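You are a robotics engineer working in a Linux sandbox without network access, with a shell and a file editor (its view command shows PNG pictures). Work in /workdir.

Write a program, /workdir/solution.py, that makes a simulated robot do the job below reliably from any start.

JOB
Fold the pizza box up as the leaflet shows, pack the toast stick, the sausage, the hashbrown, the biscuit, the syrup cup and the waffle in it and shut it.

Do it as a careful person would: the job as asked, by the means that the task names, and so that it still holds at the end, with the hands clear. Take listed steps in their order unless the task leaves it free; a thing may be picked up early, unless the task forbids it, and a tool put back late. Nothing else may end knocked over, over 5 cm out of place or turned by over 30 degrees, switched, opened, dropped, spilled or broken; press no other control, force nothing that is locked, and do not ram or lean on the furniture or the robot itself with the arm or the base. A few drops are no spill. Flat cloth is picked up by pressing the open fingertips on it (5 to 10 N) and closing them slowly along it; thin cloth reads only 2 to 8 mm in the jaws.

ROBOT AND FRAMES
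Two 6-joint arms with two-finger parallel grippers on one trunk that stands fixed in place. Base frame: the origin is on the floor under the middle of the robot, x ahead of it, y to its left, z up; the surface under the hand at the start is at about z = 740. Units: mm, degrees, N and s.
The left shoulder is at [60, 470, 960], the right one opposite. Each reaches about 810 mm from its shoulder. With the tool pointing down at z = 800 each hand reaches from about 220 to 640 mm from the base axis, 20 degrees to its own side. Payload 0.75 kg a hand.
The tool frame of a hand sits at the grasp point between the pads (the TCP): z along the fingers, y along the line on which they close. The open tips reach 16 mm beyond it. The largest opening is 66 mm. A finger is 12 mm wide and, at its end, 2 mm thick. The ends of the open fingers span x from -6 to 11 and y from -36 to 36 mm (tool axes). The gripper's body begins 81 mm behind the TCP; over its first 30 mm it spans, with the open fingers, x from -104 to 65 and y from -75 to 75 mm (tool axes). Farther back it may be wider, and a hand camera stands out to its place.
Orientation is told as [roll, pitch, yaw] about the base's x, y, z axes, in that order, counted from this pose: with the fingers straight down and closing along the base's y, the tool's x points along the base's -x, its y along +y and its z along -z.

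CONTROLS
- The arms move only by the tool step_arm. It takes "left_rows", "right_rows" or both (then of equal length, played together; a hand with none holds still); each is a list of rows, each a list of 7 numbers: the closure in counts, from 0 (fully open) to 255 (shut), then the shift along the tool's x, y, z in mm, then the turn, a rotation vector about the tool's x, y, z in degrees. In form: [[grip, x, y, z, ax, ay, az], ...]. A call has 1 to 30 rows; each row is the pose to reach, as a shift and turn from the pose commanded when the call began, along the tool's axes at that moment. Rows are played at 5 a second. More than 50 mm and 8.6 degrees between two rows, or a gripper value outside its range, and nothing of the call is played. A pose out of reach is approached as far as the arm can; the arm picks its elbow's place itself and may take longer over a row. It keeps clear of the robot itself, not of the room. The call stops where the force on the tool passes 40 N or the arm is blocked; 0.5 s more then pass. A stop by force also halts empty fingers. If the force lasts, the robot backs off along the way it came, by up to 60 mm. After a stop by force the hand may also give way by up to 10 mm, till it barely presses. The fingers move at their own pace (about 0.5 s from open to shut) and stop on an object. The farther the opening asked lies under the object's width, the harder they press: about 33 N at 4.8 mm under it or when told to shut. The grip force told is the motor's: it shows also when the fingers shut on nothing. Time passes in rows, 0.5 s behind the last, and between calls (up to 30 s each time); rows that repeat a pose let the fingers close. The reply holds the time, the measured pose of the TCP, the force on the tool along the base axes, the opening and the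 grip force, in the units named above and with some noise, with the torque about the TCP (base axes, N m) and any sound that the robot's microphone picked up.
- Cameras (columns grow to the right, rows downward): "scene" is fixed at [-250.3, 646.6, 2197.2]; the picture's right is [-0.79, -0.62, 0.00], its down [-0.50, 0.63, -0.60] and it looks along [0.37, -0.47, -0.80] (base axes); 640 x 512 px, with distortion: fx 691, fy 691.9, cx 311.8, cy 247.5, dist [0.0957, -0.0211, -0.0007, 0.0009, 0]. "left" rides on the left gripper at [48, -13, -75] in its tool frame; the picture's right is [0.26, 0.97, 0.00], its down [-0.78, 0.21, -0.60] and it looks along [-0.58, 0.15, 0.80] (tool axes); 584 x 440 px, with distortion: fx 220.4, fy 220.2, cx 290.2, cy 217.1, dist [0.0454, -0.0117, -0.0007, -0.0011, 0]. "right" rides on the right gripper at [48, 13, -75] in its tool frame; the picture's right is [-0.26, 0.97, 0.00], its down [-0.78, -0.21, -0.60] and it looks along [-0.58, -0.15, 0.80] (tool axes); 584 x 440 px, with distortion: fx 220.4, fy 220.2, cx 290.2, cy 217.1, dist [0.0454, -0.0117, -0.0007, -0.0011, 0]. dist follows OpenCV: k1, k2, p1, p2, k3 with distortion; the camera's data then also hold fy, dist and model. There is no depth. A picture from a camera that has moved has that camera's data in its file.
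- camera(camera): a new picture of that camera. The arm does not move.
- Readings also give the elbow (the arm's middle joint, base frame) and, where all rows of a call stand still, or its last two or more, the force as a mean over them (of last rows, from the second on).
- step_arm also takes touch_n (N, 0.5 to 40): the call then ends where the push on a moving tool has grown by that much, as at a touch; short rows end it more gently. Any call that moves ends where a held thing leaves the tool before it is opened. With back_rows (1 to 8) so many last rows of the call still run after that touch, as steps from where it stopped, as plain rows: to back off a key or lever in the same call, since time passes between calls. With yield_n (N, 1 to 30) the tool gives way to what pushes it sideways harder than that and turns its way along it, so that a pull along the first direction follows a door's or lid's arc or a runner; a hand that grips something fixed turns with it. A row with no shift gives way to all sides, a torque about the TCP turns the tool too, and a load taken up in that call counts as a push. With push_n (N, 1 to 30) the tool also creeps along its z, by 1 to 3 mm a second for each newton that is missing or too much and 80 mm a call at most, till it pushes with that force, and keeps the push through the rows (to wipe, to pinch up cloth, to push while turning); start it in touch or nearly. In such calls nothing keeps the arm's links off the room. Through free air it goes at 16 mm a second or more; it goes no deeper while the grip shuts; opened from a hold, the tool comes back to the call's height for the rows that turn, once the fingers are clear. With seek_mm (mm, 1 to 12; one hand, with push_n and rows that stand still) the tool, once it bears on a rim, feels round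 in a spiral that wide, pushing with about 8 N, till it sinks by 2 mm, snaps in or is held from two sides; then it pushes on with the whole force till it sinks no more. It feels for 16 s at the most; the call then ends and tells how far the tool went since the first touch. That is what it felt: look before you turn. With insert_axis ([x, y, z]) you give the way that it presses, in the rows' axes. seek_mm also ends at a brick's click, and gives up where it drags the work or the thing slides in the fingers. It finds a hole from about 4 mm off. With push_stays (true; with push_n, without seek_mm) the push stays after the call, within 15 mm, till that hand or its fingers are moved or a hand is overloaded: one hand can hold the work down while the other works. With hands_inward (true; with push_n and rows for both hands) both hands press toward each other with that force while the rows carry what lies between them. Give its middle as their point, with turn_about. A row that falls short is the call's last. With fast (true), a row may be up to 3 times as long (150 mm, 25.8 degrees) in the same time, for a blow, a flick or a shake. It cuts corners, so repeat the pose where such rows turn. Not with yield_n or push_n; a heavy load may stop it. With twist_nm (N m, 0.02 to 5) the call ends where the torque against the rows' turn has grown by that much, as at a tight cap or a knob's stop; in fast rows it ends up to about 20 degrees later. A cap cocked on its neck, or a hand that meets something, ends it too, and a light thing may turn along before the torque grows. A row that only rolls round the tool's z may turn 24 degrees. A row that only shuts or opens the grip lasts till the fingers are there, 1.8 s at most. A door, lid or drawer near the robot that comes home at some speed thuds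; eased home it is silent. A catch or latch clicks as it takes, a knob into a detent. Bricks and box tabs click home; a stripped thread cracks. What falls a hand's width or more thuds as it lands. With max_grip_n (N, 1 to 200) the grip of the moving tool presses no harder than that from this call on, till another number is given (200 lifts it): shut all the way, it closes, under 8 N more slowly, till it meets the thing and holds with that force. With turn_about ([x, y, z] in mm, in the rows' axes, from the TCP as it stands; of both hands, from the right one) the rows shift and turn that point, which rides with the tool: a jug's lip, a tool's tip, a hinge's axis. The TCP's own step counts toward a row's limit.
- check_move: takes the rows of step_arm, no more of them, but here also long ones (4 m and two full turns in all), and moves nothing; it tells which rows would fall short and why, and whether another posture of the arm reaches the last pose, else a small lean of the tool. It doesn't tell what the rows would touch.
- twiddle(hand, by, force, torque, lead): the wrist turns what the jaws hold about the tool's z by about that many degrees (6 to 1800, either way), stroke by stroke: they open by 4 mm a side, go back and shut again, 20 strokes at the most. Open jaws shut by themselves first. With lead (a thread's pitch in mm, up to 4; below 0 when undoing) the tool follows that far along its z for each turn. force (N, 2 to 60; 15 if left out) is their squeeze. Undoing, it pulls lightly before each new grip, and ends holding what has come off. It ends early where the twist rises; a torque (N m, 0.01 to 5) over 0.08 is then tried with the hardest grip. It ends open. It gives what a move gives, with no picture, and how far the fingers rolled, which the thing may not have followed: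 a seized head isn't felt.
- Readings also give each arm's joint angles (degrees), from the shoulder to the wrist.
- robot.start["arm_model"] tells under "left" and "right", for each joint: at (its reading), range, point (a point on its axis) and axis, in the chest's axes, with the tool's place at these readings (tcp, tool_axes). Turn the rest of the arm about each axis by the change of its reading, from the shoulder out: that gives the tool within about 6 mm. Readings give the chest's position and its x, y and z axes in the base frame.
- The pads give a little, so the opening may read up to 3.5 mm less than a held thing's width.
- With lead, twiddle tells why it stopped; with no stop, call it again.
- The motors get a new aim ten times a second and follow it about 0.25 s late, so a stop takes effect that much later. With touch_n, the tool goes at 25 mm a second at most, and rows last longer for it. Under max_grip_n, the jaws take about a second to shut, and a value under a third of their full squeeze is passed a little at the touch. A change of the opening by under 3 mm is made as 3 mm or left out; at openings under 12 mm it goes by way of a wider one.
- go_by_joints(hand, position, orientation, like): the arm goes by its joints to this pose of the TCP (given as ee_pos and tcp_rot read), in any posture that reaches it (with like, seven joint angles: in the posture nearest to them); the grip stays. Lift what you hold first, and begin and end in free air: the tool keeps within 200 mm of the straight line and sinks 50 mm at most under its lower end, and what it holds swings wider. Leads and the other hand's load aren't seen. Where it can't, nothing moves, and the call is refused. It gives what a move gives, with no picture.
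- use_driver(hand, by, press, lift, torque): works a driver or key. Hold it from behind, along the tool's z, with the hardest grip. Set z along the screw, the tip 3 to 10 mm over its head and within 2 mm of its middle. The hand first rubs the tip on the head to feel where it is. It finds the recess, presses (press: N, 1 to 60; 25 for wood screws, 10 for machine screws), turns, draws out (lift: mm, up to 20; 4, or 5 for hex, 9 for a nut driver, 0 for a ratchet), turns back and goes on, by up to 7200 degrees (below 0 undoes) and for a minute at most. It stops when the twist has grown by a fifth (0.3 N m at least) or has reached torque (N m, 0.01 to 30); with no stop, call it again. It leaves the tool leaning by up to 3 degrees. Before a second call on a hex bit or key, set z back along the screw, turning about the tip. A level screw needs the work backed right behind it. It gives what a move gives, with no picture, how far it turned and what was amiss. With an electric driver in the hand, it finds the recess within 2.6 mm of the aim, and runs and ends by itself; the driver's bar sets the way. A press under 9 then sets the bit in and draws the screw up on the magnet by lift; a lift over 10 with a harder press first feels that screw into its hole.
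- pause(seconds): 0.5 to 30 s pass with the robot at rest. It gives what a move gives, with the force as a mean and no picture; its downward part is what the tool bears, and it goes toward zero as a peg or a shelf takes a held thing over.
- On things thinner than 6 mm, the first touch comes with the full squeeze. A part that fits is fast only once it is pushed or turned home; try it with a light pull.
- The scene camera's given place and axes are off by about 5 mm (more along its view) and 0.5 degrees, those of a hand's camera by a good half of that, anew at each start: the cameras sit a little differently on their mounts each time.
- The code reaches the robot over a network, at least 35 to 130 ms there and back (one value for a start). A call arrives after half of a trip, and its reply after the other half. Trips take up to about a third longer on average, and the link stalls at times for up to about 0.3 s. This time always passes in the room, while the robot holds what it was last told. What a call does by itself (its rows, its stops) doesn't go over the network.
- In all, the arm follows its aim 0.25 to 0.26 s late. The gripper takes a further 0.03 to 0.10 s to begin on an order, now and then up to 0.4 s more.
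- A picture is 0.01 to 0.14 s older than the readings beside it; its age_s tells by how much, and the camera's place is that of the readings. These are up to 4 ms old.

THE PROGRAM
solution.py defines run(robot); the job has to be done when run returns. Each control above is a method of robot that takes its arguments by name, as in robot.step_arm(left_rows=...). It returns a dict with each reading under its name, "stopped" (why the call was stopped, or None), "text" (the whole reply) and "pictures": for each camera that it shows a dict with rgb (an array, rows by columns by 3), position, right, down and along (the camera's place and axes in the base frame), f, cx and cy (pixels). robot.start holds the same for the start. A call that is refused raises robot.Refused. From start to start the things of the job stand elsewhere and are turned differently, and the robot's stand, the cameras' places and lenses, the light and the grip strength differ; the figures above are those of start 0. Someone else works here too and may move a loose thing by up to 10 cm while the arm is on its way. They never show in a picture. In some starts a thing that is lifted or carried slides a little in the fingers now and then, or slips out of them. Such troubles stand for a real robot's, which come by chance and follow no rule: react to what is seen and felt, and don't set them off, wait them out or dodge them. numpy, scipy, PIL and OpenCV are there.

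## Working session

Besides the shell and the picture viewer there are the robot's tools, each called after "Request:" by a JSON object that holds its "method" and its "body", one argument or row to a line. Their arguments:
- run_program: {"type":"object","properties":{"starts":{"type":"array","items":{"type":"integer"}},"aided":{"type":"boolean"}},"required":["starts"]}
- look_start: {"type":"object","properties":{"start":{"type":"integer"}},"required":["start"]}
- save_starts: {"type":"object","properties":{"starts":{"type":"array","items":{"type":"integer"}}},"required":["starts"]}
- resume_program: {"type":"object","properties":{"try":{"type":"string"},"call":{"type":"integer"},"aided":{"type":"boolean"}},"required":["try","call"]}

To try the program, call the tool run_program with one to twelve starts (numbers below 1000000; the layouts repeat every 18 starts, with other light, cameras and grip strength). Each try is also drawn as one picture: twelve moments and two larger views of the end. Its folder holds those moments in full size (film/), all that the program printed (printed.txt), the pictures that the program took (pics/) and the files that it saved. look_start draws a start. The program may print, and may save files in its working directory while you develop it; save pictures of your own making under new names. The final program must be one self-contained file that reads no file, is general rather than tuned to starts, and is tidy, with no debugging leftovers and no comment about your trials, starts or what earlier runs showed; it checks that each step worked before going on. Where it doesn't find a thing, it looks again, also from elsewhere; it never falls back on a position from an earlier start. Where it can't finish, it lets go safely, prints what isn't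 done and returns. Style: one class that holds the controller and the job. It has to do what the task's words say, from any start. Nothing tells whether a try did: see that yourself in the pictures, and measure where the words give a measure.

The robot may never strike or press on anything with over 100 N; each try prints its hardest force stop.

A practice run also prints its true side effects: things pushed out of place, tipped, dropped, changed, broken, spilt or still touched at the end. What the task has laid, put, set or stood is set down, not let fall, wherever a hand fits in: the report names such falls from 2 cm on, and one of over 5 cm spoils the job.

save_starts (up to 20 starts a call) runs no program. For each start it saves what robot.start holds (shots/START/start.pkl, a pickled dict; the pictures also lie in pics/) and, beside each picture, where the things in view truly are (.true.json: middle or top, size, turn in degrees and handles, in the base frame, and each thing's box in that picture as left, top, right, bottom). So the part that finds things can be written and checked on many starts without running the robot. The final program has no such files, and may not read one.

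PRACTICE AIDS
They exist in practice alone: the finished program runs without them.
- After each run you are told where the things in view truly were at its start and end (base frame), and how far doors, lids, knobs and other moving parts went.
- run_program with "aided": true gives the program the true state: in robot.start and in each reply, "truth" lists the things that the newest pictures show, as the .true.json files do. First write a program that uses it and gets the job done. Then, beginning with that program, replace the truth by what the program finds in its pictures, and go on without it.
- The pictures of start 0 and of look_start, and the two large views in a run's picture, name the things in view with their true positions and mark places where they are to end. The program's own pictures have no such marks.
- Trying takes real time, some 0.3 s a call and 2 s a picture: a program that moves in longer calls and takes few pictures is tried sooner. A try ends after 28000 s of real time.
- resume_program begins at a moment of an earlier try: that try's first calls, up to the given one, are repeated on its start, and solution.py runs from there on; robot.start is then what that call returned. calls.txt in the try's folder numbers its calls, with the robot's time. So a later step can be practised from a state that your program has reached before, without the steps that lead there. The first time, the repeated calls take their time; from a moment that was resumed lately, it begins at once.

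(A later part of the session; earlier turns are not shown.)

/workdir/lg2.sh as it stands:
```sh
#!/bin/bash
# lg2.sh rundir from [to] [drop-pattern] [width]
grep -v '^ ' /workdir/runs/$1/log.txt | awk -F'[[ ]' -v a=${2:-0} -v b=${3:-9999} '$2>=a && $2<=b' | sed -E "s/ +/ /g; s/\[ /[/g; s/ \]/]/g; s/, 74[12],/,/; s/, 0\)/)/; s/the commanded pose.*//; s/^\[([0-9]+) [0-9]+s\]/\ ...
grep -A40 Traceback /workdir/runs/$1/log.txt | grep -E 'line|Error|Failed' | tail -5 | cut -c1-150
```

```bash
cd /workdir; cat src/c_vision.py
```

```text
    # ------------------------------------------------------------------ seeing

    def shoot(self, name):
        """A new picture, with the joint angles and the mount of the camera that took it."""
        picture = dict(self.call("camera", camera=name)["pictures"][name], name=name)
        picture["rgb"] = tinted(picture["rgb"], self.gains.get(name, 1))
        if name in HANDS:
            tip, tool = self.read_pose(name)
            picture["joints"] = self.read_joints(name)
            picture["mount"] = ((picture["position"] - tip) @ tool, tool.T @ camera_axes(picture))
            picture["opening"] = self.reading[name + "_width"]
        return picture

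    def camera_pose(self, picture, state=None):
        """The camera's true place and axes."""
        state = self.state if state is None else state
        name = picture["name"]
        if name == "scene":
            return picture["position"] + state[SCENE][:3], turn(state[SCENE][3:]) @ camera_axes(picture)
        tip, tool = forward(name, picture["joints"] + state[JOINTS[name]])
        tool = turn(state[WOBBLE][3:]) @ tool @ turn(state[MOUNT[name]])
        place, axes = picture["mount"]
        return tip + state[WOBBLE][:3] + tool @ (place + self.camera_shift[name]), tool @ axes

    def project(self, picture, points, state=None):
        place, axes = self.camera_pose(picture, state)
        return pixels(picture, (points - place) @ axes)

    def sight_fingers(self, pictures):
        """Finds how a hand's camera sits, from the edges of the open fingers in its pictures."""
        lines = []
        for s in (-1, 1):
            lines += [((2.5, 33 * s, 0), (-3.5, 33 * s, 0), Z), ((-5.6, 33 * s, -4.7), (-9.6, 33 * s, -57.7), -X),
                      ((6.05, 37.6 * s, -4.7), (10.9, 46.9 * s, -27.7), Y * s)]
        points = np.concatenate([np.linspace(a, b, 8) for a, b, _ in lines])
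        ways = np.repeat([unit(vec(*b) - vec(*a)) for a, b, _ in lines], 8, 0)
        outs = np.repeat([out for _, _, out in lines], 8, 0)
        first = pictures[0]
        red = np.mean([cv2.GaussianBlur(p["rgb"][..., 0].astype(np.float32), (0, 0), 0.7) for p in pictures], 0)
        place, axes = first["mount"]
        shift = vec(0, 0, -1.7)

        def seen(offset, at=points):
            return pixels(first, (at - place - offset) @ axes)

        for span in (18, 10, 5, 3):
            spot = seen(shift)
            normal = unit(seen(shift, points + ways) - spot)[:, ::-1] * [-1, 1]
            normal *= np.sign(((seen(shift, points + outs) - spot) * normal).sum(1))[:, None]
            steps = np.arange(-span - 2, span + 2.01, 0.25)
            line = sample(red, spot[:, None] + steps[:, None] * normal[:, None])
            rise = (line[:, 12:-4] - line[:, 4:-12]) / (line[:, :-16] + 30)
            found = rise.max(1) > 0.25
            target = spot + steps[8:-8][rise.argmax(1), None] * normal
            for _ in range(5):
                miss = ((target - seen(shift)) * normal).sum(1)
                slope = np.stack([((seen(shift + d) - seen(shift)) * normal).sum(1) for d in np.eye(3)], 1)
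                weight = found / (1 + (miss / max(0.5, span / 5)) ** 2)
                shift = shift + np.linalg.solve(slope.T @ (slope * weight[:, None]) + np.eye(3) / 50,
                                                slope.T @ (weight * miss) - shift / 50)
        self.camera_shift[first["name"]] = shift

    def learn_colours(self, pictures):
        """Balances a camera's white on the card, in these pictures too, and notes the colour of the table's wood."""
        name = pictures[0]["name"]
        card = np.concatenate([p["rgb"][self.silhouette(p, self.state, PANELS) > 0] for p in pictures]).astype(float)
        card = card[(card.min(1) > 70) & (card.max(1) < 250) & (card[:, 0] < 1.6 * card[:, 2])]
        if len(card) < 500:
            raise Failed(f"the {name} camera doesn't see the box")
        gains = CARD_COLOUR * np.median(card[:, 1:2] / card, 0)
        self.gains[name] = self.gains.get(name, 1) * gains
        for picture in pictures:
            picture["rgb"] = tinted(picture["rgb"], gains)
        colours = np.array([self.colours(picture["rgb"], 1.5) for picture in pictures])
        wooden = (colours[..., 0] > 0.25) & (colours[..., 1] > 0.3) & (colours[..., 2] > np.log(50))
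        self.wood[name] = np.median(colours[wooden], 0)

    def calibrate(self, pictures):
        """Learns how a hand and its camera sit, from views of the box."""
        self.sight_fingers(pictures)
        self.learn_colours(pictures)
        good = 0
        for picture in pictures:
            with suppress(Failed):
                self.observe(picture)
                good += 1
        if good < 3:
            raise Failed(f"the {pictures[0]['name']} hand's camera doesn't see the box")

    def top_view(self, picture, height, corner, size, scale):
        """The picture as seen from straight above at that height; rows run along x, columns along y."""
        x, y = np.meshgrid(*(corner[i] + np.arange(0, size[i], scale) for i in (0, 1)), indexing="ij")
        place, axes = self.camera_pose(picture)
        points = (np.stack([x, y, np.full_like(x, height)], -1) - place) @ axes
        spot = pixels(picture, points).astype(np.float32)
        spot[np.hypot(points[..., 0], points[..., 1]) > 1.8 * points[..., 2]] = -9
        return cv2.remap(picture["rgb"], spot[..., 0], spot[..., 1], cv2.INTER_LINEAR)

    def find_blank(self, picture):
        """Finds the flat blank anywhere on the table; tells how well it matches, from 0 to 1."""
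        corner, scale, half = vec(-250, -1150), 5.0, 72
        view = self.top_view(picture, TABLE + CARD, corner, (1400, 2100), scale).astype(np.float32)
        warmth = np.log((view[..., 0] + 8) / (view[..., 2] + 8))
        card = ((warmth < 0.42) & (view[..., 2] > 85)).astype(np.float32)
        wood = ((warmth > 0.55) & (view[..., 0] > 60)).astype(np.float32)
        middle = vec(0, -90, 0)
        best = (-1,)
        for yaw in range(-180, 180, 3):
            shape = np.zeros((2 * half + 1,) * 2, np.uint8)
            for *_, outline in PANELS.values():
                points = (np.c_[outline, np.zeros(len(outline))] - middle) @ turn(Z * yaw).T / scale + half
                cv2.fillPoly(shape, [np.round(points[:, 1::-1]).astype(np.int32)], 1)
            rim = cv2.dilate(shape, np.ones((7, 7))) - shape
            score = cv2.matchTemplate(card - wood, np.float32(shape / shape.sum() - 0.5 * rim / rim.sum()),
                                      cv2.TM_CCORR) / 1.5
            row, column = np.unravel_index(score.argmax(), score.shape)
            best = max(best, (score.max(), yaw, row, column))
        score, yaw, row, column = best
        self.state[BOX] = [*(corner + (vec(row, column) + half) * scale - (turn(Z * yaw) @ middle)[:2]), yaw]
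        self.forget(BOX, [15, 15, 3])
        return score

    def map_table(self, pictures):
        """Maps how far each place lies from the table's rim and from the things that stand on it."""
        views = [self.top_view(picture, TABLE, MAP_CORNER, MAP_SIZE, MAP_STEP) for picture in pictures]
        blank = np.zeros(views[0].shape[:2], np.uint8)
        for *_, outline in PANELS.values():
            corners = np.array([self.at(x, y, 0)[:2] for x, y in outline])
            cv2.fillPoly(blank, [np.int32((corners - MAP_CORNER)[:, ::-1] / MAP_STEP + 0.5)], 1)
        around = cv2.dilate(blank, np.ones((21, 21))) > blank
        table = cv2.dilate(blank, np.ones((5, 5)))
        for view in views:
            red, green, blue = cv2.split(cv2.GaussianBlur(view.astype(np.float32), (0, 0), 0.7) + 8)
            hue, warm = np.log(red / green), np.log(red / blue) > PALE
            table |= (warm & (red > 0.6 * np.median(red[around & warm]))
                      & (np.abs(hue - np.median(hue[around & warm])) < 0.17))
        parts = cv2.connectedComponents(cv2.morphologyEx(table, cv2.MORPH_OPEN, np.ones((7, 7))))[1]
        table = parts == np.median(parts[blank > 0])
        unseen = cv2.dilate(np.uint8(~views[0].any(-1)), np.ones((5, 5))) > 0
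        free = table | unseen & (depth_map(table) > -70)
        free[:int(np.median(table[:, blank.any(0)].argmax(0))) + 6] = True
        self.room, self.support = depth_map(free), depth_map(table)

    def forget(self, where, spread):
        """Widens the doubt about a part of the state."""
        index = np.atleast_1d(np.arange(STATE_SIZE)[where])
        self.covariance[index, index] += np.square(spread)

    def assume(self, name, angle, spread):
        """Takes a fold to be at an angle, whatever was thought of it."""
        self.covariance[FOLD[name], :] = self.covariance[:, FOLD[name]] = 0
        self.state[FOLD[name]] = angle
        self.forget(FOLD[name], spread)

    def edge_points(self, state, local):
        poses = panel_poses(state)
        points = np.zeros_like(local)
        for name, (rotation, shift) in poses.items():
            mine = EDGE_PANEL == name
            points[mine] = local[mine] @ rotation.T + shift
        return points

    def hidden(self, eye, points, state):
        """Which of the box's edge points don't show: on a flat crease, or behind a food or another panel."""
        covered = (EDGE_FOLD >= 0) & (state[EDGE_FOLD] < 60)
        for name, pose in self.things.items():
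            if name in PACKING:
                size, corner = THINGS[name][:2]
                for height in (pose[2] + 3, pose[2] + size[2]):
                    share = (height - eye[2]) / (points[:, 2] - eye[2])
                    hit = (eye + (points - eye) * share[:, None] - pose[:3]) @ turn(Z * pose[3])
                    covered |= (share > 0) & (share < 1.05) & (outline_distance(hit, size, corner) < 8)
        for name, (rotation, shift) in panel_poses(state).items():
            a, b = (eye - shift) @ rotation - Z * CARD / 2, (points - shift) @ rotation - Z * CARD / 2
            crosses = (a[2] * b[:, 2] < 0) & (np.abs(b[:, 2]) > CARD / 2 + 0.5) & (EDGE_PANEL != name)
            outline = np.float32(PANELS[name][3])
            for i in np.flatnonzero(crosses & ~covered):
                hit = a + (b[i] - a) * a[2] / (a[2] - b[i, 2])
                covered[i] = cv2.pointPolygonTest(outline, (hit[0], hit[1]), True) > -3
        return covered

    @staticmethod
    def tints(picture):
        """The picture's blue, in which card is bright, and its warmth, in which wood is."""
        rgb = cv2.GaussianBlur(picture["rgb"].astype(np.float32), (0, 0), 0.7)
        return rgb[..., 2], np.log((rgb[..., 0] + 8) / (rgb[..., 2] + 8))

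    def search(self, picture, panels, step):
        """The state with the box moved, by some steps of that many mm, to where its outline best parts card from wood."""
        blue, warmth = self.tints(picture)
        card, wood = (warmth < PALE) & (blue > 55), warmth > WARM
        eye, axes = self.camera_pose(picture)
        points = self.edge_points(self.state, EDGE_PLACE + Z * CARD / 2)
        out = self.edge_points(self.state, EDGE_PLACE + Z * CARD / 2 + EDGE_OUT) - points
        pick = np.flatnonzero(~self.hidden(eye, points, self.state) & np.isin(EDGE_PANEL, panels))[::2]
        ray = unit(points - eye)
        out = unit(out - ray * (out * ray).sum(1, keepdims=True))
        margin = (0.7 * step + 2 * np.linalg.norm(points - eye, axis=1) / picture["f"])[:, None]
        steps = np.arange(-10, 11)
        shifts = np.stack(np.meshgrid(steps, steps, [0]), -1).reshape(-1, 1, 3)
        middle, best = self.at(0, 0, 0), (-np.inf,)
        for yaw in np.arange(-8, 9) * 0.35 * step:
            spots = []
            for side in (-1, 1):
                moved = ((points + side * margin * out)[pick] - middle) @ turn(Z * yaw).T + middle + shifts * step
                ahead = (moved - eye) @ axes
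                spot = np.round(pixels(picture, ahead)).astype(int)
                inside = np.all((spot >= 0) & (spot < card.shape[::-1]), -1) & in_view(ahead)
                spots.append((spot[..., 1] * inside, spot[..., 0] * inside))
            score = ((card[spots[0]] & wood[spots[1]]).sum(1) - 0.5 * (wood[spots[0]] & inside).sum(1)
                     - 0.5 * np.linalg.norm(shifts[:, 0], axis=1) - 1.5 * abs(yaw) / step)
            best = max(best, (score.max(), *shifts[score.argmax(), 0, :2] * step, yaw))
        state = self.state.copy()
        state[BOX] += best[1:]
        return state

    def silhouette(self, picture, state, panels):
        """The part of the picture that these panels cover, less a narrow rim."""
        eye, axes = self.camera_pose(picture, state)
        poses, mask = panel_poses(state), np.zeros(picture["rgb"].shape[:2], np.uint8)
        for name in panels:
            corners, (rotation, shift) = np.array(PANELS[name][3]), poses[name]
            rim = np.concatenate(np.linspace(corners, np.roll(corners, -1, 0), 12, axis=1))
            ahead = (rim @ rotation[:, :2].T + shift - eye) @ axes
            if in_view(ahead).sum() > 2:
                cv2.fillPoly(mask, [np.int32(pixels(picture, ahead[in_view(ahead)]) + 0.5)], 1)
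        return np.float32(cv2.erode(mask, np.ones((5, 5))))

    def fit_edges(self, picture, state, prior, panels):
        """Fits the state, from a guess, to the cut edges of these panels."""
        blue, warmth = self.tints(picture)
        trust = np.linalg.inv(self.covariance)
        loose = np.diag(self.covariance) > 1e-4
        for limit in (24, 14, 8, 5, 3, 3):
            eye, axes = self.camera_pose(picture, state)
            floor = self.edge_points(state, EDGE_PLACE)
            up = self.edge_points(state, EDGE_PLACE + Z) - floor
            local = EDGE_PLACE + np.outer(((eye - floor) * up).sum(1) > 0, Z * CARD)

            def seen(state, at=local):
                return self.project(picture, self.edge_points(state, at), state)

            spot = seen(state)
            normal = unit(seen(state, local + EDGE_WAY) - spot)[:, ::-1] * [-1, 1]
            normal *= np.sign(((seen(state, local + EDGE_OUT) - spot) * normal).sum(1))[:, None]
            slope = np.zeros((len(spot), STATE_SIZE))
            slope[:, loose] = np.stack([((seen(state + d) - spot) * normal).sum(1) / 0.01
                                        for d in np.eye(STATE_SIZE)[loose] * 0.01], 1)
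            points = self.edge_points(state, local)
            visible = (np.isin(EDGE_PANEL, panels) & in_view((points - eye) @ axes) & ~self.hidden(eye, points, state)
                       & np.all((spot > 4) & (spot < vec(*blue.shape[::-1]) - 5), 1))
            doubt = np.sqrt(np.einsum("ij,jk,ik->i", slope, self.covariance, slope))
            span = np.minimum(limit, 3 + 3 * doubt)[:, None]
            steps = np.arange(-limit - 4, limit + 4.01, 0.5)
            where = spot[:, None] + steps[:, None] * normal[:, None]
            b, w = sample(blue, where), sample(warmth, where)
            steps = steps[8:-8]
            fall = b[:, 6:-10] - b[:, 10:-6]
            card_ends = (w[:, 2:-14] < PALE) & (b[:, 2:-14] > 55) & (np.maximum(w[:, 13:-3], w[:, 16:]) > w[:, 2:-14] + 0.25)
            score = fall * card_ends * (np.abs(steps) <= span) * (1 - 0.3 * (steps / span) ** 2)
            k, i = score[:, 1:-1].argmax(1) + 1, np.arange(len(spot))
            before, peak, after = fall[i, k - 1], fall[i, k], fall[i, k + 1]
            usable = visible & (score[i, k] > 12) & (peak >= before) & (peak >= after)
            miss = steps[k] + 0.25 * (before - after) / np.minimum(before - 2 * peak + after, -1e-6)
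            step = np.zeros(STATE_SIZE)
            for round_ in range(6):
                noise = max(0.5, limit / (3 + 1.5 * round_))
                weight = usable * 0.2 / noise ** 2 / (1 + ((miss - slope @ step) / noise) ** 2) ** 2
                posterior = np.linalg.inv(slope.T @ (slope * weight[:, None]) + trust)
                step = posterior @ (slope.T @ (weight * miss) - trust @ (state - prior))
            state = state + step
        wrong = (visible & (w[:, :6].min(1) > WARM) & (b[:, :6].min(1) > 15)
                 & (sample(self.silhouette(picture, state, panels), where[:, 2]) > 0.5))
        return Fit(state, (posterior + posterior.T) / 2, (usable & (np.abs(miss - slope @ step) < 1.2)).sum(), wrong.sum())

    def observe(self, picture, least=16):
        """Corrects the state by a picture of the box, trying several guesses where the doubt is wide."""
        self.state[WOBBLE] = 0
        self.covariance[WOBBLE, :] = self.covariance[:, WOBBLE] = 0
        self.forget(WOBBLE, [0.7, 0.7, 0.7, 0.2, 0.2, 0.2])
        for index in FOLD.values():  # a standing panel may have crept
            self.covariance[index, index] = max(self.covariance[index, index], 5 * (self.state[index] > 20))
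        doubt = np.sqrt(np.diag(self.covariance))
        unsure = [name for name in CREASES if doubt[FOLD[name]] > 10]
        panels = [name for name in PANELS if not any(name in family(other) for other in unsure)]
        guesses = [self.state] + [self.search(picture, panels, step)
                                  for step, least in ((3.5, 1), (11.0, 10)) if doubt[BOX][2] > least]

        def best_of(fits):
            return max(fits, key=lambda fit: fit.right - fit.wrong)

        best = best_of(self.fit_edges(picture, guess, self.state, panels) for guess in guesses)
        for name in unsure:
            panels += [name] + [other for other in family(name) if other not in unsure]
            folds, angles = (LID, LID_POSES) if name == "lid" else ([FOLD[name]], [[0], [35], [65], [90]])
            guesses = np.tile([best.state, self.state], (len(angles) + 1, 1, 1))
            guesses[1:, :, folds] = np.array(angles)[:, None]
            best = best_of(self.fit_edges(picture, guess, prior, panels) for guess, prior in guesses)
        self.seen(picture, best)
        if best.right < least + 3 * best.wrong:
            raise Failed("the box isn't where it was")
        self.state, self.covariance = best.state, best.covariance

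    # ------------------------------------------------------------------ the box's frame

    def at(self, x, y, z):
        """A point of the box's frame in the base frame."""
        return turn(Z * self.state[BOX][2]) @ vec(x, y, z) + vec(*self.state[BOX][:2], TABLE)

    def way(self, x, y, z):
        return turn(Z * self.state[BOX][2]) @ vec(x, y, z)

    def local(self, point):
        return (point - self.at(0, 0, 0)) @ turn(Z * self.state[BOX][2])

    def tool(self, along, closing):
        """Tool axes with the fingers along one direction of the box's frame, closing along another."""
        z = unit(self.way(*along))
        x = unit(np.cross(self.way(*closing), z))
        return np.array([x, np.cross(z, x), z]).T
```

```bash
cd /workdir; cat src/f_food.py; ./lg2.sh 076_start211 684 800 | tail -50
```

```text
    # ------------------------------------------------------------------ finding the foods

    def solids(self, panels=CREASES, foods=()):
        """These panels and foods as slabs: axes, middles, sizes and corner radii."""
        poses, slabs = panel_poses(self.state), []
        for name in panels:
            low, high = np.min(PANELS[name][3], 0), np.max(PANELS[name][3], 0)
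            rotation, shift = poses[name]
            slabs.append((rotation, rotation @ vec(*(low + high) / 2, CARD / 2) + shift, vec(*high - low, CARD), 0))
        for name in foods:
            pose, (size, corner, *_) = self.things[name], THINGS[name]
            slabs.append((turn(Z * pose[3]), pose[:3] + Z * size[2] / 2, size, corner))
        return [np.array(part, float) for part in zip(*slabs)]

    def ground(self, place):
        """The height of what lies under a place: the box's floor, the board or the table."""
        if np.abs(self.local(vec(*place[:2], 0))[:2]).max() < 98:
            return TABLE + CARD
        board, size = self.things["board"], THINGS["board"].size
        return TABLE + size[2] * (outline_distance((vec(*place[:2], 0) - board[:3]) @ turn(Z * board[3]), size, 0) < 0)

    @staticmethod
    def colours(rgb, blur):
        """A picture's redness, yellowness and brightness."""
        red, green, blue = cv2.split(np.log(cv2.GaussianBlur(rgb.astype(np.float32), (0, 0), blur) + 8))
        return np.stack([red - green, green - blue, green], -1)

    def match(self, name, picture, near, span):
        """The best match, within a span of a place, of a thing that lies at that place's height: score and pose."""
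        (size, corner, tint, grain, glares), wood = THINGS[name], self.wood[picture["name"]]
        scale = 5.0 if name == "board" else 2.5 if span > 200 else 1.25
        half = int(np.hypot(*size[:2]) / 2 / scale) + 5
        origin = near[:2] - span - half * scale
        view = self.top_view(picture, near[2] + size[2] - (9 if name == "sausage" else 2), origin,
                             [2 * (span + half * scale)] * 2, scale)
        colours = np.minimum(self.colours(view, 1.6 / scale) - wood, VIVID)

        def likeness(colour, spread):
            return np.exp(-0.5 * (((colours - np.minimum(colour, VIVID)) / spread) ** 2).sum(-1))

        alike = (np.max([likeness(glazed(tint, wood, glare), (0.075, 0.2, 0.45)) for glare in glares], 0)
                 * (1 - likeness(0, (0.06, 0.09, 0.3))))
        rough = np.abs(self.colours(view, 1.2 / scale) - self.colours(view, 4 / scale))[..., 2]
        rough = cv2.GaussianBlur(rough, (0, 0), 6 / scale)[half:-half, half:-half]
        unlike = 0.25 * excess(np.abs(np.log((rough + 0.01) / (grain + 0.01))) - 0.45) * (name != "board")
        grid = np.stack(np.meshgrid(*[np.arange(-half, half + 1) * scale] * 2, indexing="ij"), -1)
        best = (-np.inf,)
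        for yaw in np.arange(0, symmetry(name), 3 if symmetry(name) > 15 else 15):
            distance = outline_distance(grid @ turn(Z * yaw)[:2, :2], size, corner)
            inside = np.clip(0.5 - distance / scale, 0, 1) * (distance > -28)
            rim = (distance > 1) & (distance < 5 + 2 * scale)
            score = cv2.matchTemplate(np.float32(alike), np.float32(inside / inside.sum() - rim / rim.sum()),
                                      cv2.TM_CCORR) - unlike
            row, column = np.unravel_index(score.argmax(), score.shape)
            best = max(best, (score.max(), yaw, row, column))
        score, yaw, row, column = best
        return score, vec(*origin + (vec(row, column) + half) * scale, near[2], yaw)

    def sight(self, name, picture, near, span):
        """Looks for a food in a picture, about a place; notes where it lies and tells whether it was seen."""
        score, pose = self.match(name, picture, vec(*near[:2], self.ground(near)), span)
        if pose[2] != self.ground(pose):
            score, pose = self.match(name, picture, vec(*pose[:2], self.ground(pose)), 25)
        self.spotted(name, picture, score, pose)
        seen = score > max(0.2, *(self.match(other, picture, pose, 25)[0] for other in PACKING if other != name))
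        if seen:
            self.things[name] = pose
        return seen

    def sight_closely(self, hand, name, near):
        """Looks for a food under a hand. Glare may hide it, so the hand also looks from a little aside."""
        tip, tool = forward(hand, self.aim[hand])
        inward = unit((SHOULDER[hand] - tip) * [1, 1, 0])
        for aside in (0 * Z, 45 * inward + 10 * Z, 25 * inward + 45 * np.cross(Z, inward) + 25 * Z):
            if aside.any():
                self.move(hand, (tip + aside, tool))
            if self.sight(name, self.shoot(hand), near, 125):
                return
        if not self.sight(name, self.shoot("scene"), near, 125):
            raise Failed(f"the {name} isn't where it was")

    def survey_foods(self, names):
        """Finds the board and these foods anywhere within reach: with the scene camera, else with the left hand's."""
        for hand in HANDS:
            self.park(hand)
        picture, middle = self.shoot("scene"), vec(470, 60, TABLE)
        self.forget(BOX, [6, 6, 2])
        self.observe(picture)
        self.things["board"] = self.match("board", picture, middle, 370)[1]
        missing = [name for name in names if not self.sight(name, picture, middle, 450)]
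        tray, board = self.at(0, 0, 0), self.things["board"][:3]
        for place in (tray, (tray + board) / 2, board):
            if missing:
                self.overlook(place)
                picture = self.shoot("left")
                missing = [name for name in missing if not self.sight(name, picture, place, 190)]
        if missing:
            raise Failed(f"the {missing[0]} can't be found")

    def overlook(self, place):
        """Brings the left hand's camera over a place, or as near to it as it gets."""
        radial = (place - SHOULDER["left"]) * [1, 1, 0]
        tip = SHOULDER["left"] + unit(radial) * np.clip(np.linalg.norm(radial) + 15, 330, 625)
        heading = np.degrees(np.arctan2(radial[1], radial[0]))
        self.travel("left", vec(max(tip[0], BEAM + 90), tip[1], TABLE + 150),
                    turn(Z * heading) @ turn(Y * -16) @ DOWN, OPEN)

    # ------------------------------------------------------------------ packing

    @staticmethod
    def holding(name, pose, grip, height=0.0):
        """The hand's pose when it holds a food: turned about it, leaning along it and rolled across it."""
        (yaw, lean, roll), (_, width, thickness) = grip, THINGS[name].size
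        tool = turn(Z * (pose[3] + yaw)) @ turn(X * roll) @ turn(Y * lean) @ DOWN
        lowest = 4 + abs(lean) / 14 + abs(tool[2, 1]) * width / 2
        return pose[:3] + Z * (thickness / 2 + height) + tool[:, 2] * (thickness / 2 - lowest) / -tool[2, 2], tool

    def grips(self, hand, name, pose, spare):
        """For each lean, a hand's cheapest grip on a food at a pose, with its cost. The jaws are that much
        wider than the food."""
        solids = self.solids(foods=[other for other in PACKING if other != name])
        width = THINGS[name].size[1]
        rolls = np.array([0, 1, -1] if symmetry(name) > 15 else [0]) * min(350 / width, 13)

        def cost(grip):
            tip, tool = self.holding(name, pose, grip)
            strain = self.strain(hand, [(tip, tool), (vec(*tip[:2], CARRY + 4), tool)], alone=True)
            if strain == np.inf:
                return strain
            gap = clearance(*arm_balls(hand, inverse(hand, tip, tool), min(width + spare, OPEN)), solids)
            return strain / 2 + abs(grip[1]) / 4 + 35 * bool(grip[2]) + 6 * excess(2 - gap) + 15 * excess(-3 - gap)

        return {lean: min((cost(grip), grip) for grip in product(range(0, 360, symmetry(name)), [lean], rolls))
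                for lean in (0, 12, -12, 22, -22, 32, -32, 40)}

    @staticmethod
    def core(name, pose):
        """Balls that fill a food at a pose: their middles and their radius."""
        length, width, height = THINGS[name].size
        return pose[:3] + Z * height / 2 + np.outer([-1, 0, 1], turn(Z * pose[3])[:, 0] * (length - width) / 2), width / 2

    def stopovers(self, name):
        """Free poses between the arms, where one can set a food down for the other."""
        length, width, _ = THINGS[name].size
        solids = self.solids(foods=[other for other in PACKING if other != name])
        places = sorted(product(range(280, 600, 30), range(-240, 241, 30)),
                        key=lambda place: max(np.hypot(*(place - SHOULDER[hand][:2])) for hand in HANDS))
        found = []
        for place, yaw in product(places, range(0, symmetry(name), 45)):
            pose, axes = vec(*place, self.ground(place), yaw), turn(Z * yaw)
            corners = [pose[:3] + axes @ vec(a * (length / 2 + 4), b * (width / 2 + 14), 0) for a, b in product((1, -1), (1, -1))]
            firm = pose[2] > TABLE or min(on_map(self.room, np.array(corners)).min(), on_map(self.support, np.array(corners)).min() - 25) > 0
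            if firm and all(self.ground(corner) == pose[2] for corner in corners) and clearance(*self.core(name, pose), solids) > 14:
                found.append(pose)
                if len(found) == 30:
                    break
        return found

    def slot(self, name):
        return vec(*self.at(*PACKING[name], CARD), self.state[BOX][2] + 90)

    def plan_transfer(self, name, waiting):
        """The cheapest way of bringing a food to its place, or to a stopover from which it can be brought there.
        There is none while another waiting food lies in that place."""
        def grips(pose, spare):
            return {hand: self.grips(hand, name, pose, spare) for hand in HANDS}

        def best(takes, puts, goal):
            return min((Transfer(cost + puts[hand][lean][0], name, hand, grip, puts[hand][lean][1], goal)
                        for hand in HANDS for lean, (cost, grip) in takes[hand].items()), key=lambda plan: plan.cost)

        if any(clearance(*self.core(name, self.slot(name)), self.solids((), [other])) < 3 for other in waiting if other != name):
            return Transfer(np.inf, name, *[None] * 4)
        takes, puts = grips(self.things[name], 16), grips(self.slot(name), 7)
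        plans = [best(takes, puts, self.slot(name))]
        if plans[0].cost > 40 + sum(min(cost for hand in HANDS for cost, _ in ways[hand].values()) for ways in (takes, puts)):
            for pose in self.stopovers(name):
                there = grips(pose, 16)
                first = best(takes, there, pose)
                plans.append(first._replace(cost=first.cost + 40 + best(there, puts, pose).cost))
        return min(plans, key=lambda plan: plan.cost)

    def next_transfer(self, names):
        """The plan for the first of these foods that is easy to pack, else for the easiest."""
        plans = []
        for name in names:
            plans.append(self.plan_transfer(name, names))
            if plans[-1].cost < 190:
                break
        plan = min(plans, key=lambda plan: plan.cost)
        if plan.cost == np.inf:
            raise Failed(f"the {plan.name} is out of reach")
        return plan

    def pick_up(self, plan):
        """Takes a food, unless the hand's camera shows that it doesn't lie where the plan has it; tells which."""
        name, hand = plan.name, plan.hand
        expected, width = self.things[name], THINGS[name].size[1]
        tip, tool = self.holding(name, expected, plan.take)
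        self.travel(hand, vec(*tip[:2], CARRY + 4), tool, OPEN, height=CARRY + 4)
        self.sight_closely(hand, name, expected)
        pose = self.things[name]
        pose[3] = expected[3] + wrap(pose[3] - expected[3], symmetry(name)) * (symmetry(name) > 15)
        holding = partial(self.holding, name, pose, plan.take)
        if np.linalg.norm(pose[:3] - expected[:3]) > 12 or abs(pose[3] - expected[3]) > 10 or not self.reaches(hand, *holding(), 1):
            return False
        self.move(hand, (*holding(45), min(width + 18, OPEN)), holding(26), speed=12)
        self.settle(hand)
        self.move(hand, holding(), speed=7)
        self.settle(hand, tries=2)
        self.squeeze = 4.0
        self.grip(hand, 0, rows=6)
        self.tell("gripped " + name, hand)
        if abs(self.opening(hand) - width) > 8:
            raise Failed(f"the {name} isn't between the fingers")
        self.carrying = True
        return True

    def carry(self, hand, pose, name, grip):
        """Brings the food that a hand holds over a pose, sets it down there and rises."""
        holding = partial(self.holding, name, pose, grip)
        tip, tool = holding()
        self.travel(hand, vec(*tip[:2], CARRY), tool, height=CARRY)
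        self.move(hand, holding(55), holding(30), speed=12)
        self.settle(hand)
        self.move(hand, holding(1.5), speed=6)
        self.settle(hand, tries=2)
        self.tell("lowered " + name, hand)
        self.carrying, self.things[name] = False, pose
        self.grip(hand, min(self.opening(hand) + 8, OPEN), rows=3)
        self.move(hand, holding(26), speed=7)
        self.move(hand, holding(55), (*holding(CARRY - pose[2]), OPEN), speed=15)

    def transfer(self, plan):
        """Carries a food to its place in the box or to a stopover, and sees where it has come to lie; tells
        whether it was set down. On trouble, a food that is still held goes back to where it came from."""
        _, name, hand, take, put, goal = plan
        if not self.pick_up(plan):
            return False
        origin = self.things[name]
        try:
            self.move(hand, self.holding(name, origin, take, 20), speed=7)
            self.carry(hand, goal, name, put)
        except Failed:
            if self.carrying and self.opening(hand) > THINGS[name].size[1] - 10:
                self.carry(hand, origin, name, take)
            raise
        finally:
            self.carrying = False
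        self.sight_closely(hand, name, goal)
        return True

    def packed(self, name, tolerance):
        """Whether a food lies that near to its place, and clear of where the wings and the flap go."""
        pose, (size, corner, *_) = self.things[name], THINGS[name]
        axes = turn(Z * (pose[3] - self.state[BOX][2]))[:2, :2]
        extent = np.abs(axes) @ (vec(*size[:2]) / 2 - corner) + corner
        return (np.linalg.norm(pose[:2] - self.slot(name)[:2]) < tolerance
                and np.all(np.abs(self.local(pose[:3])[:2] + [0, 8]) + extent < [84, 94]))

    def pack(self):
        """Packs the foods one by one. Before each, the box and the waiting foods are looked for anew."""
        tries, laid = dict.fromkeys(PACKING, 0), set()

        def waiting():
            return [name for name in PACKING if name not in laid or not self.packed(name, 10 if tries[name] < 4 else 25)]

        def pack_next():
            self.survey_foods(waiting())
            if waiting():
                plan = self.next_transfer(waiting())
                self.log("plan", round(plan.cost), plan.name, plan.hand, vec(*plan.take), vec(*plan.put), self.local(plan.goal[:3]))
                tries[plan.name] += 1
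                laid.discard(plan.name)
                if self.transfer(plan):
                    laid.add(plan.name)
            if not waiting():
                self.park("right")
                self.overlook(self.at(0, 0, 0))
                picture = self.shoot("left")
                for name in PACKING:
                    self.sight(name, picture, self.things[name], 30)

        while waiting():
            if max(tries[name] for name in waiting()) > 6:
                raise Failed(f"the {max(waiting(), key=tries.get)} isn't packed")
            self.attempt(pack_next, tries=4)
761 look scene 259/0 d [-4.5 0.5 -0.6] top=97~5/nan inner=34~15/nan~2/76
761 spot hashbrown scene 0.82 at [79.1 284.6 12.] -76 err [-4.5 -5.] 0.0 0 tilt 0 
761 spot biscuit scene 0.78 at [164.7 307.4 12.] -1 err [-5.5 -7.] 0.0 -2 tilt 0 
761 spot syrup cup scene 0.57 at [54. 377.7 12.] -1 err [-3. -3.5] 0.0 -2 tilt 0 
761 spot waffle scene 0.51 at [139.4 393.1 12.] 22 err [-7. -5.] 0.0 4 tilt 0 
761 plan 52 hashbrown left [180. 0. 0.] [180. 0. 0.] [-11.6 156.8 0.]
763 spot hashbrown left 0.64 at [80.7 297. 12.] -76 err [-3.2 7.5] 0.0 0 tilt 0 
765 look scene 260/0 d [-4.5 0.7 -0.6] top=98~5/nan inner=34~15/nan~2/76
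765 spot hashbrown scene 0.82 at [79.2 284.4 12.] -76 err [-4.5 -5.] 0.0 0 tilt 0 
765 spot biscuit scene 0.79 at [164.8 307.2 12.] -1 err [-5.5 -7.] 0.0 -2 tilt 0 
765 spot syrup cup scene 0.57 at [54.1 377.5 12.] -1 err [-3. -3.5] 0.0 -2 tilt 0 
765 spot waffle scene 0.51 at [139.5 392.9 12.] 22 err [-7. -5.] 0.0 4 tilt 0 
765 plan 52 hashbrown left [180. 0. 0.] [180. 0. 0.] [-11.5 156.6 0.]
767 spot hashbrown left 0.71 at [82. 296.8 12.] -76 err [-2. 7.5] 0.0 0 tilt 0 
769 look scene 263/0 d [-4.6 0.9 -0.5] top=100~5/nan inner=64~15/nan~2/76
769 spot hashbrown scene 0.82 at [79.5 284.2 12.] -76 err [-4.5 -5.] 0.0 0 tilt 0 
769 spot biscuit scene 0.79 at [165.1 307. 12.] -1 err [-5.5 -7.] 0.0 -2 tilt 0 
769 spot syrup cup scene 0.57 at [54.4 377.4 12.] -1 err [-3. -3.5] 0.0 -2 tilt 0 
769 spot waffle scene 0.50 at [139.8 392.7 12.] 22 err [-7. -5.] 0.0 4 tilt 0 
769 plan 52 hashbrown left [180. 0. 0.] [180. 0. 0.] [-11.3 156.5 0.]
771 spot hashbrown left 0.68 at [82.3 296.6 12.] -76 err [-2. 7.5] 0.0 0 tilt 0 
773 look scene 259/0 d [-4.6 0.9 -0.5] top=101~5/nan inner=-1~15/nan~2/76
773 spot hashbrown scene 0.82 at [79.4 284.1 12.] -76 err [-4.5 -5.] 0.0 0 tilt 0 
773 spot biscuit scene 0.79 at [165. 307. 12.] -1 err [-5.5 -7.] 0.0 -2 tilt 0 
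773 spot syrup cup scene 0.58 at [54.2 377.3 12.] -1 err [-3. -3.5] 0.0 -2 tilt 0 
773 spot waffle scene 0.51 at [139.6 392.6 12.] 22 err [-7. -5.] 0.0 4 tilt 0 
773 plan 52 hashbrown left [180. 0. 0.] [180. 0. 0.] [-11.4 156.4 0.]
775 spot hashbrown left 0.70 at [82.2 296.6 12.] -76 err [-2. 7.5] 0.0 0 tilt 0 
777 look scene 260/0 d [-4.6 1.1 -0.5] top=102~5/nan inner=-1~15/nan~2/76
777 spot hashbrown scene 0.82 at [79.4 283.9 12.] -76 err [-4.5 -5.] 0.0 0 tilt 0 
777 spot biscuit scene 0.79 at [165. 306.7 12.] -1 err [-5.5 -7.] 0.0 -2 tilt 0 
777 spot syrup cup scene 0.57 at [54.3 377.1 12.] -1 err [-3. -3.5] 0.0 -2 tilt 0 
777 spot waffle scene 0.51 at [139.7 392.4 12.] 22 err [-7. -5.] 0.0 4 tilt 0 
777 plan 52 hashbrown left [180. 0. 0.] [180. 0. 0.] [-11.4 156.2 0.]
779 spot hashbrown left 0.77 at [81. 296.4 12.] -76 err [-3.2 7.5] 0.0 0 tilt 0 
781 look scene 259/0 d [-4.6 1.2 -0.5] inner=-2~15/nan~2/76
781 spot hashbrown scene 0.82 at [79.5 283.8 12.] -76 err [-4.5 -5.] 0.0 0 tilt 0 
781 spot biscuit scene 0.79 at [165.1 306.6 12.] -1 err [-5.5 -7.] 0.0 -2 tilt 0 
781 spot syrup cup scene 0.57 at [54.4 377. 12.] -1 err [-3. -3.5] 0.0 -2 tilt 0 
781 spot waffle scene 0.51 at [139.8 392.3 12.] 22 err [-7. -5.] 0.0 4 tilt 0 
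781 plan 52 hashbrown left [180. 0. 0.] [180. 0. 0.] [-11.3 156.1 0.]
783 spot hashbrown left 0.66 at [81.1 296.3 12.] -76 err [-3.2 7.5] 0.0 0 tilt 0 
785 look scene 260/0 d [-4.6 1.5 -0.5] inner=34~15/nan~2/76
785 spot hashbrown scene 0.82 at [79.4 283.6 12.] -76 err [-4.5 -5.] 0.0 0 tilt 0 
785 spot biscuit scene 0.79 at [165. 306.4 12.] -1 err [-5.5 -7.] 0.0 -2 tilt 0 
785 spot syrup cup scene 0.57 at [54.3 376.8 12.] -1 err [-3. -3.5] 0.0 -2 tilt 0 
785 spot waffle scene 0.51 at [139.7 392.1 12.] 16 err [-7. -5.] 0.0 -2 tilt 0 
785 plan 53 hashbrown left [180. 0. 0.] [180. 0. 0.] [-11.4 155.9 0.]
787 spot hashbrown left 0.68 at [82.2 296. 12.] -76 err [-2. 7.5] 0.0 0 tilt 0 
789 MARK end call 789
```

```bash
cd /workdir; grep -E 'RETRY|MARK' runs/076_start211/log.txt | tail -22 | cut -c1-140; ./lg2.sh 076_start211 246 310 'NBE|FBE|FW|NW|flap|back|lid' 200 | cut -c1-200
```

```text
[80 170s] MARK far call 80
[121 275s] MARK near call 121
[121 275s] MARK stage3 call 121
[135 322s] MARK near_front_ear call 135
[147 348s] MARK near_back_ear call 147
[158 388s] MARK far_front_ear call 158
[169 414s] MARK far_back_ear call 169
[169 414s] MARK stage4 call 169
[218 516s] MARK inner call 218
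[246 589s] MARK ready call 246
[327 736s] RETRY close_front the front wall's tabs aren't in their slots
[348 793s] MARK ready call 348
[391 881s] RETRY close_front the front wall doesn't come up
[409 932s] MARK ready call 409
[477 1054s] MARK stage5 call 477
[531 1197s] MARK near_wing call 531
[547 1232s] RETRY fold_easiest the arm stopped short: stopped in row 16 (right hand): the force on the tool passed its limit at 40 N (the re
[598 1369s] MARK far_wing call 598
[629 1444s] MARK flap call 629
[629 1444s] MARK stage6 call 629
[684 1629s] MARK stage7 call 684
[789 1894s] MARK end call 789
246 look left 67/2 d [-5.1 1.2 -0.5] top=27~3/2 inner=87~3/72 far=76~2/87 near=78~3/88 NFE=82~4/85
246 look left 45/4 d [-5.1 0.9 -0.5] top=27~3/2 inner=87~3/72 far=77~2/87 near=78~3/88 NFE=82~4/85
246 look left 41/34 d [-5.2 1.2 -0.5] top=27~3/2 inner=87~3/72 far=77~2/87 near=78~3/88 NFE=82~4/85
246 look left 42/29 d [-5.3 1.2 -0.5] top=27~3/2 inner=86~3/72 far=77~2/87 near=78~3/88 NFE=82~3/85
246 look left 40/3 d [-5.1 0.8 -0.5] top=27~3/2 inner=87~3/72 far=77~2/87 near=78~3/88 NFE=81~1/85
246 MARK ready call 246
246 front 1 4 13.089836395530233
248 look left 19/0 d [-5.3 0.9 -0.5] top=27~3/2 inner=86~3/72 far=77~2/87 near=78~3/88 NFE=82~2/85
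260 feel 165.0 [65.8 6.9] err [2.1 2.1 0.9] w 66.0 gf 0.0 F [-1.5 3.5 0.2] (394,-228,4) NFE=85 front=1 top=1 inner=72 FFE=81
261 feel 162.0 [65.1 5.6] err [2.5 4.4 -0.4] w 66.0 gf 0.1 F [-1.7 5. 0.4] (394,-228,4) NFE=85 front=1 top=1 inner=72 FFE=81
262 lift [63.4 10.2] err [1.5 -1.8 2.5] w 66.0 gf 0.1 F [2.5 0.9 -1.6] (395,-228,3) NFE=85 front=6 top=1 inner=72 FFE=81
263 lift [62.7 16.2] err [1.7 1.5 -3.7] w 66.0 gf 0.4 F [1.6 4.1 -2.9] (395,-228,3) NFE=85 front=12 top=1 inner=72 FFE=81
264 lift [58.9 28.] err [1.7 4.1 -7.7] w 66.0 gf 0.0 F [3.6 3. -1.3] (395,-228,3) NFE=85 front=24 top=1 inner=72 FFE=81
265 lift [46.9 43.2] err [1.6 3. -5.5] w 66.0 gf 0.0 F [1. 2.2 0.] (395,-229,3) NFE=85 front=44 top=1 inner=72 FFE=82
268 feel 165.0 [65.3 5.4] err [-1.1 1.7 -0.6] w 66.0 gf 0.0 F [-2.8 2.6 -0.7] (395,-229,3) NFE=85 front=18 top=1 inner=72 FFE=82
269 feel 162.0 [61.9 6.1] err [0.4 1.3 0.2] w 66.0 gf 0.0 F [-2.2 2.7 0.4] (395,-229,3) NFE=85 front=18 top=1 inner=72 FFE=82
270 feel 159.0 [57.3 7.4] err [0.2 -0.1 1.7] w 66.0 gf 0.1 F [0.2 -1. 0.3] (395,-229,3) NFE=85 front=18 top=1 inner=72 FFE=82
271 feel 156.0 [55.9 5.9] err [0.6 1.3 -0.] w 66.0 gf 0.1 F [-2.1 3.7 0.5] (395,-229,3) NFE=85 front=18 top=1 inner=72 FFE=82
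272 feel 153.0 [52.5 5.6] err [1.4 1. -0.2] w 66.0 gf 0.0 F [-0.5 0.8 -0.7] (395,-229,3) NFE=85 front=18 top=1 inner=72 FFE=82
273 feel 150.0 [48.8 5.6] err [1.1 0.3 -0.1] w 66.0 gf 0.0 F [3.3 -3.8 -1.7] (395,-229,3) NFE=85 front=18 top=1 inner=72 FFE=82
274 go [149. 15. 33. 66.] [150.7 12.4] err [1.8 2.1 -2.7] w 66.0 gf 0.0 F [2.5 -3.3 -1.5] (395,-229,3) NFE=85 front=21 top=1 inner=72 FFE=82
275 go [142. 25. 34. 66.] [144.7 24.2] err [1.7 2.4 -0.9] w 66.0 gf 0.0 F [-1.6 2.4 -3.1] (395,-229,3) NFE=85 front=34 top=1 inner=72 FFE=82
276 go [134. 34. 35. 66.] [135.1 35.5] err [2. 1. 1.4] w 66.0 gf 0.0 F [1.7 -0.2 -1.] (395,-229,3) NFE=85 front=49 top=1 inner=72 FFE=83
277 go [124. 41. 37. 66.] [126. 38.4] err [2.3 1.4 -2.9] w 66.0 gf 0.1 F [3.3 -1.7 -1.3] (395,-229,3) NFE=86 front=60 top=1 inner=72 FFE=85
278 go [116. 45. 39. 66.] [119.2 43.1] err [2.6 3.4 -2.3] w 66.0 gf 0.0 F [1.1 0.4 -3.2] (395,-229,3) NFE=88 front=72 top=1 inner=72 FFE=86
279 go [108. 47. 40. 66.] [107.8 46.] err [2.5 -0.1 -0.6] w 66.0 gf 0.0 F [2.3 0.3 -3.1] (395,-229,3) NFE=90 front=90 top=1 inner=72 FFE=90
280 go [103. 46. 42. 66.] [107. 46.5] err [3.5 2.9 -0.1] w 66.0 gf 0.1 F [2.2 4. -3.] (395,-230,3) NFE=90 front=90 top=1 inner=72 FFE=90
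281 go [103. 46. 42. 66.] [107. 47.] err [3.1 3.7 0.4] w 66.0 gf 0.1 F [-3.6 12.3 -2.8] (395,-230,3) NFE=90 front=90 top=1 inner=72 FFE=90
281 up err [2.5 -1.3 0.1] w 56.8 gf 0.0 F [-0.5 -3.6 21.6] (395,-230,3) NFE=90 front=90 top=1 inner=72 FFE=90
282 over (103,39,45,66.0) [105.9 46.4] err [3.3 1.7 7.5] w 66.0 gf 0.2 F [-2. 10. 4.] (396,-231,3) NFE=99 front=91 top=1 inner=72 FFE=94
283 over (103,32,48,66.0) [106.1 28.] err [1.8 2.4 -4.2] w 66.0 gf 0.1 F [1.5 2.3 -0.6] (396,-232,3) NFE=90 front=89 top=2 inner=79 FFE=89
284 over (103,32,48,48) [105.5 28.9] err [1.9 2.4 -3.6] w 47.1 gf 1.1 F [-1.3 5.4 2.6] (396,-232,3) NFE=90 front=90 top=4 inner=96 FFE=90
285 NOTE ['stopped in row 4 (left hand): the held thing left the tool; 
287 over (103,32,48,40) [105.4 29.9] err [1.9 2.1 -2.3] w 39.8 gf 2.2 F [1.6 1.5 0.9] (397,-232,3) NFE=90 front=90 top=5 inner=107 FFE=90
288 over (103,32,48,34) [105.5 29.6] err [1.9 2.2 -2.3] w 34.5 gf 1.4 F [1.9 -0. 2.9] (397,-232,3) NFE=90 front=90 top=6 inner=118 FFE=90
289 over (103,32,48,29) [104.8 29.9] err [1.7 1. -1.1] w 31.7 gf 9.7 F [4.4 -1.9 2.1] (397,-232,3) NFE=90 front=90 top=8 inner=121 FFE=90
290 over (103,32,48,25) [104.6 29.7] err [1.8 -0.1 -0.2] w 30.4 gf 13.2 F [2.5 -1.7 4.4] (396,-232,3) NFE=90 front=90 top=9 inner=124 FFE=90
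291 let go err [1.5 -0.1 -0.3] w 29.9 gf 12.2 F [2.8 1.1 5.6] (396,-232,3) NFE=90 front=90 top=9 inner=125 FFE=90
295 push 58 39 err [-0.1 -0.4 -0.2] w 45.1 gf 0.0 F [-0.2 0.2 -1.3] (396,-233,743,3,1) NFE=90 near=86 front=90 top=10 inner=129 far=86 FFE=90
296 push 66 30 err [-0.3 1.3 0.4] w 45.1 gf 0.1 F [-0.1 0.7 -0.2] (396,-233,743,3,1) NFE=90 near=86 front=90 top=10 inner=130 far=86 FFE=90
297 push 76 23 err [3.1 -2.4 4.3] w 44.2 gf 0.0 F [-1.7 -4.3 6.9] (400,-231,746,4,3) NFE=90 near=87 front=90 top=18 inner=129 far=87 FFE=90
298 push 86 19 err [5. -6.2 4.9] w 45.3 gf 1.0 F [-2.1 -7.7 4.6] (401,-231,752,4,6) NFE=90 near=87 front=90 top=33 inner=126 far=87 FFE=90
299 push 90 17 err [7.4 -8.7 1.3] w 45.1 gf 0.0 F [0.5 -7.7 3.1] (401,-230,755,4,7) NFE=90 near=87 front=90 top=40 inner=124 far=87 FFE=90
301 press 10 pull 4.0 astray 2.4 err [6.6 5.9 -2.4] w 17.2 gf 23.8 F [-0. 9. 8.5] (403,-230,780,4,23) NFE=90 near=88 front=90 top=57 inner=120 far=88 FFE=90
303 press 14 pull 5.0 astray 2.1 err [6.7 5.8 -2.6] w 17.0 gf 24.1 F [0.3 8.7 12.3] (403,-231,781,4,23) NFE=90 near=88 front=90 top=58 inner=120 far=88 FFE=90
305 press 18 pull 5.8 astray 1.8 err [6.9 5.5 -2.8] w 17.0 gf 24.2 F [-0.7 9.9 17.4] (403,-231,781,4,23) NFE=90 near=88 front=90 top=58 inner=120 far=88 FFE=90
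307 press 22 pull 6.5 astray 1.5 err [7. 5.1 -3.] w 16.8 gf 23.6 F [-0.4 8. 19.1] (403,-231,781,4,23) NFE=90 near=88 front=90 top=59 inner=120 far=88 FFE=90
309 press 25 pull 7.1 astray 1.4 err [6.9 5.1 -3.] w 16.8 gf 23.9 F [1.4 5.9 21.4] (403,-231,782,4,24) NFE=90 near=88 front=90 top=60 inner=119 far=88 FFE=90
```

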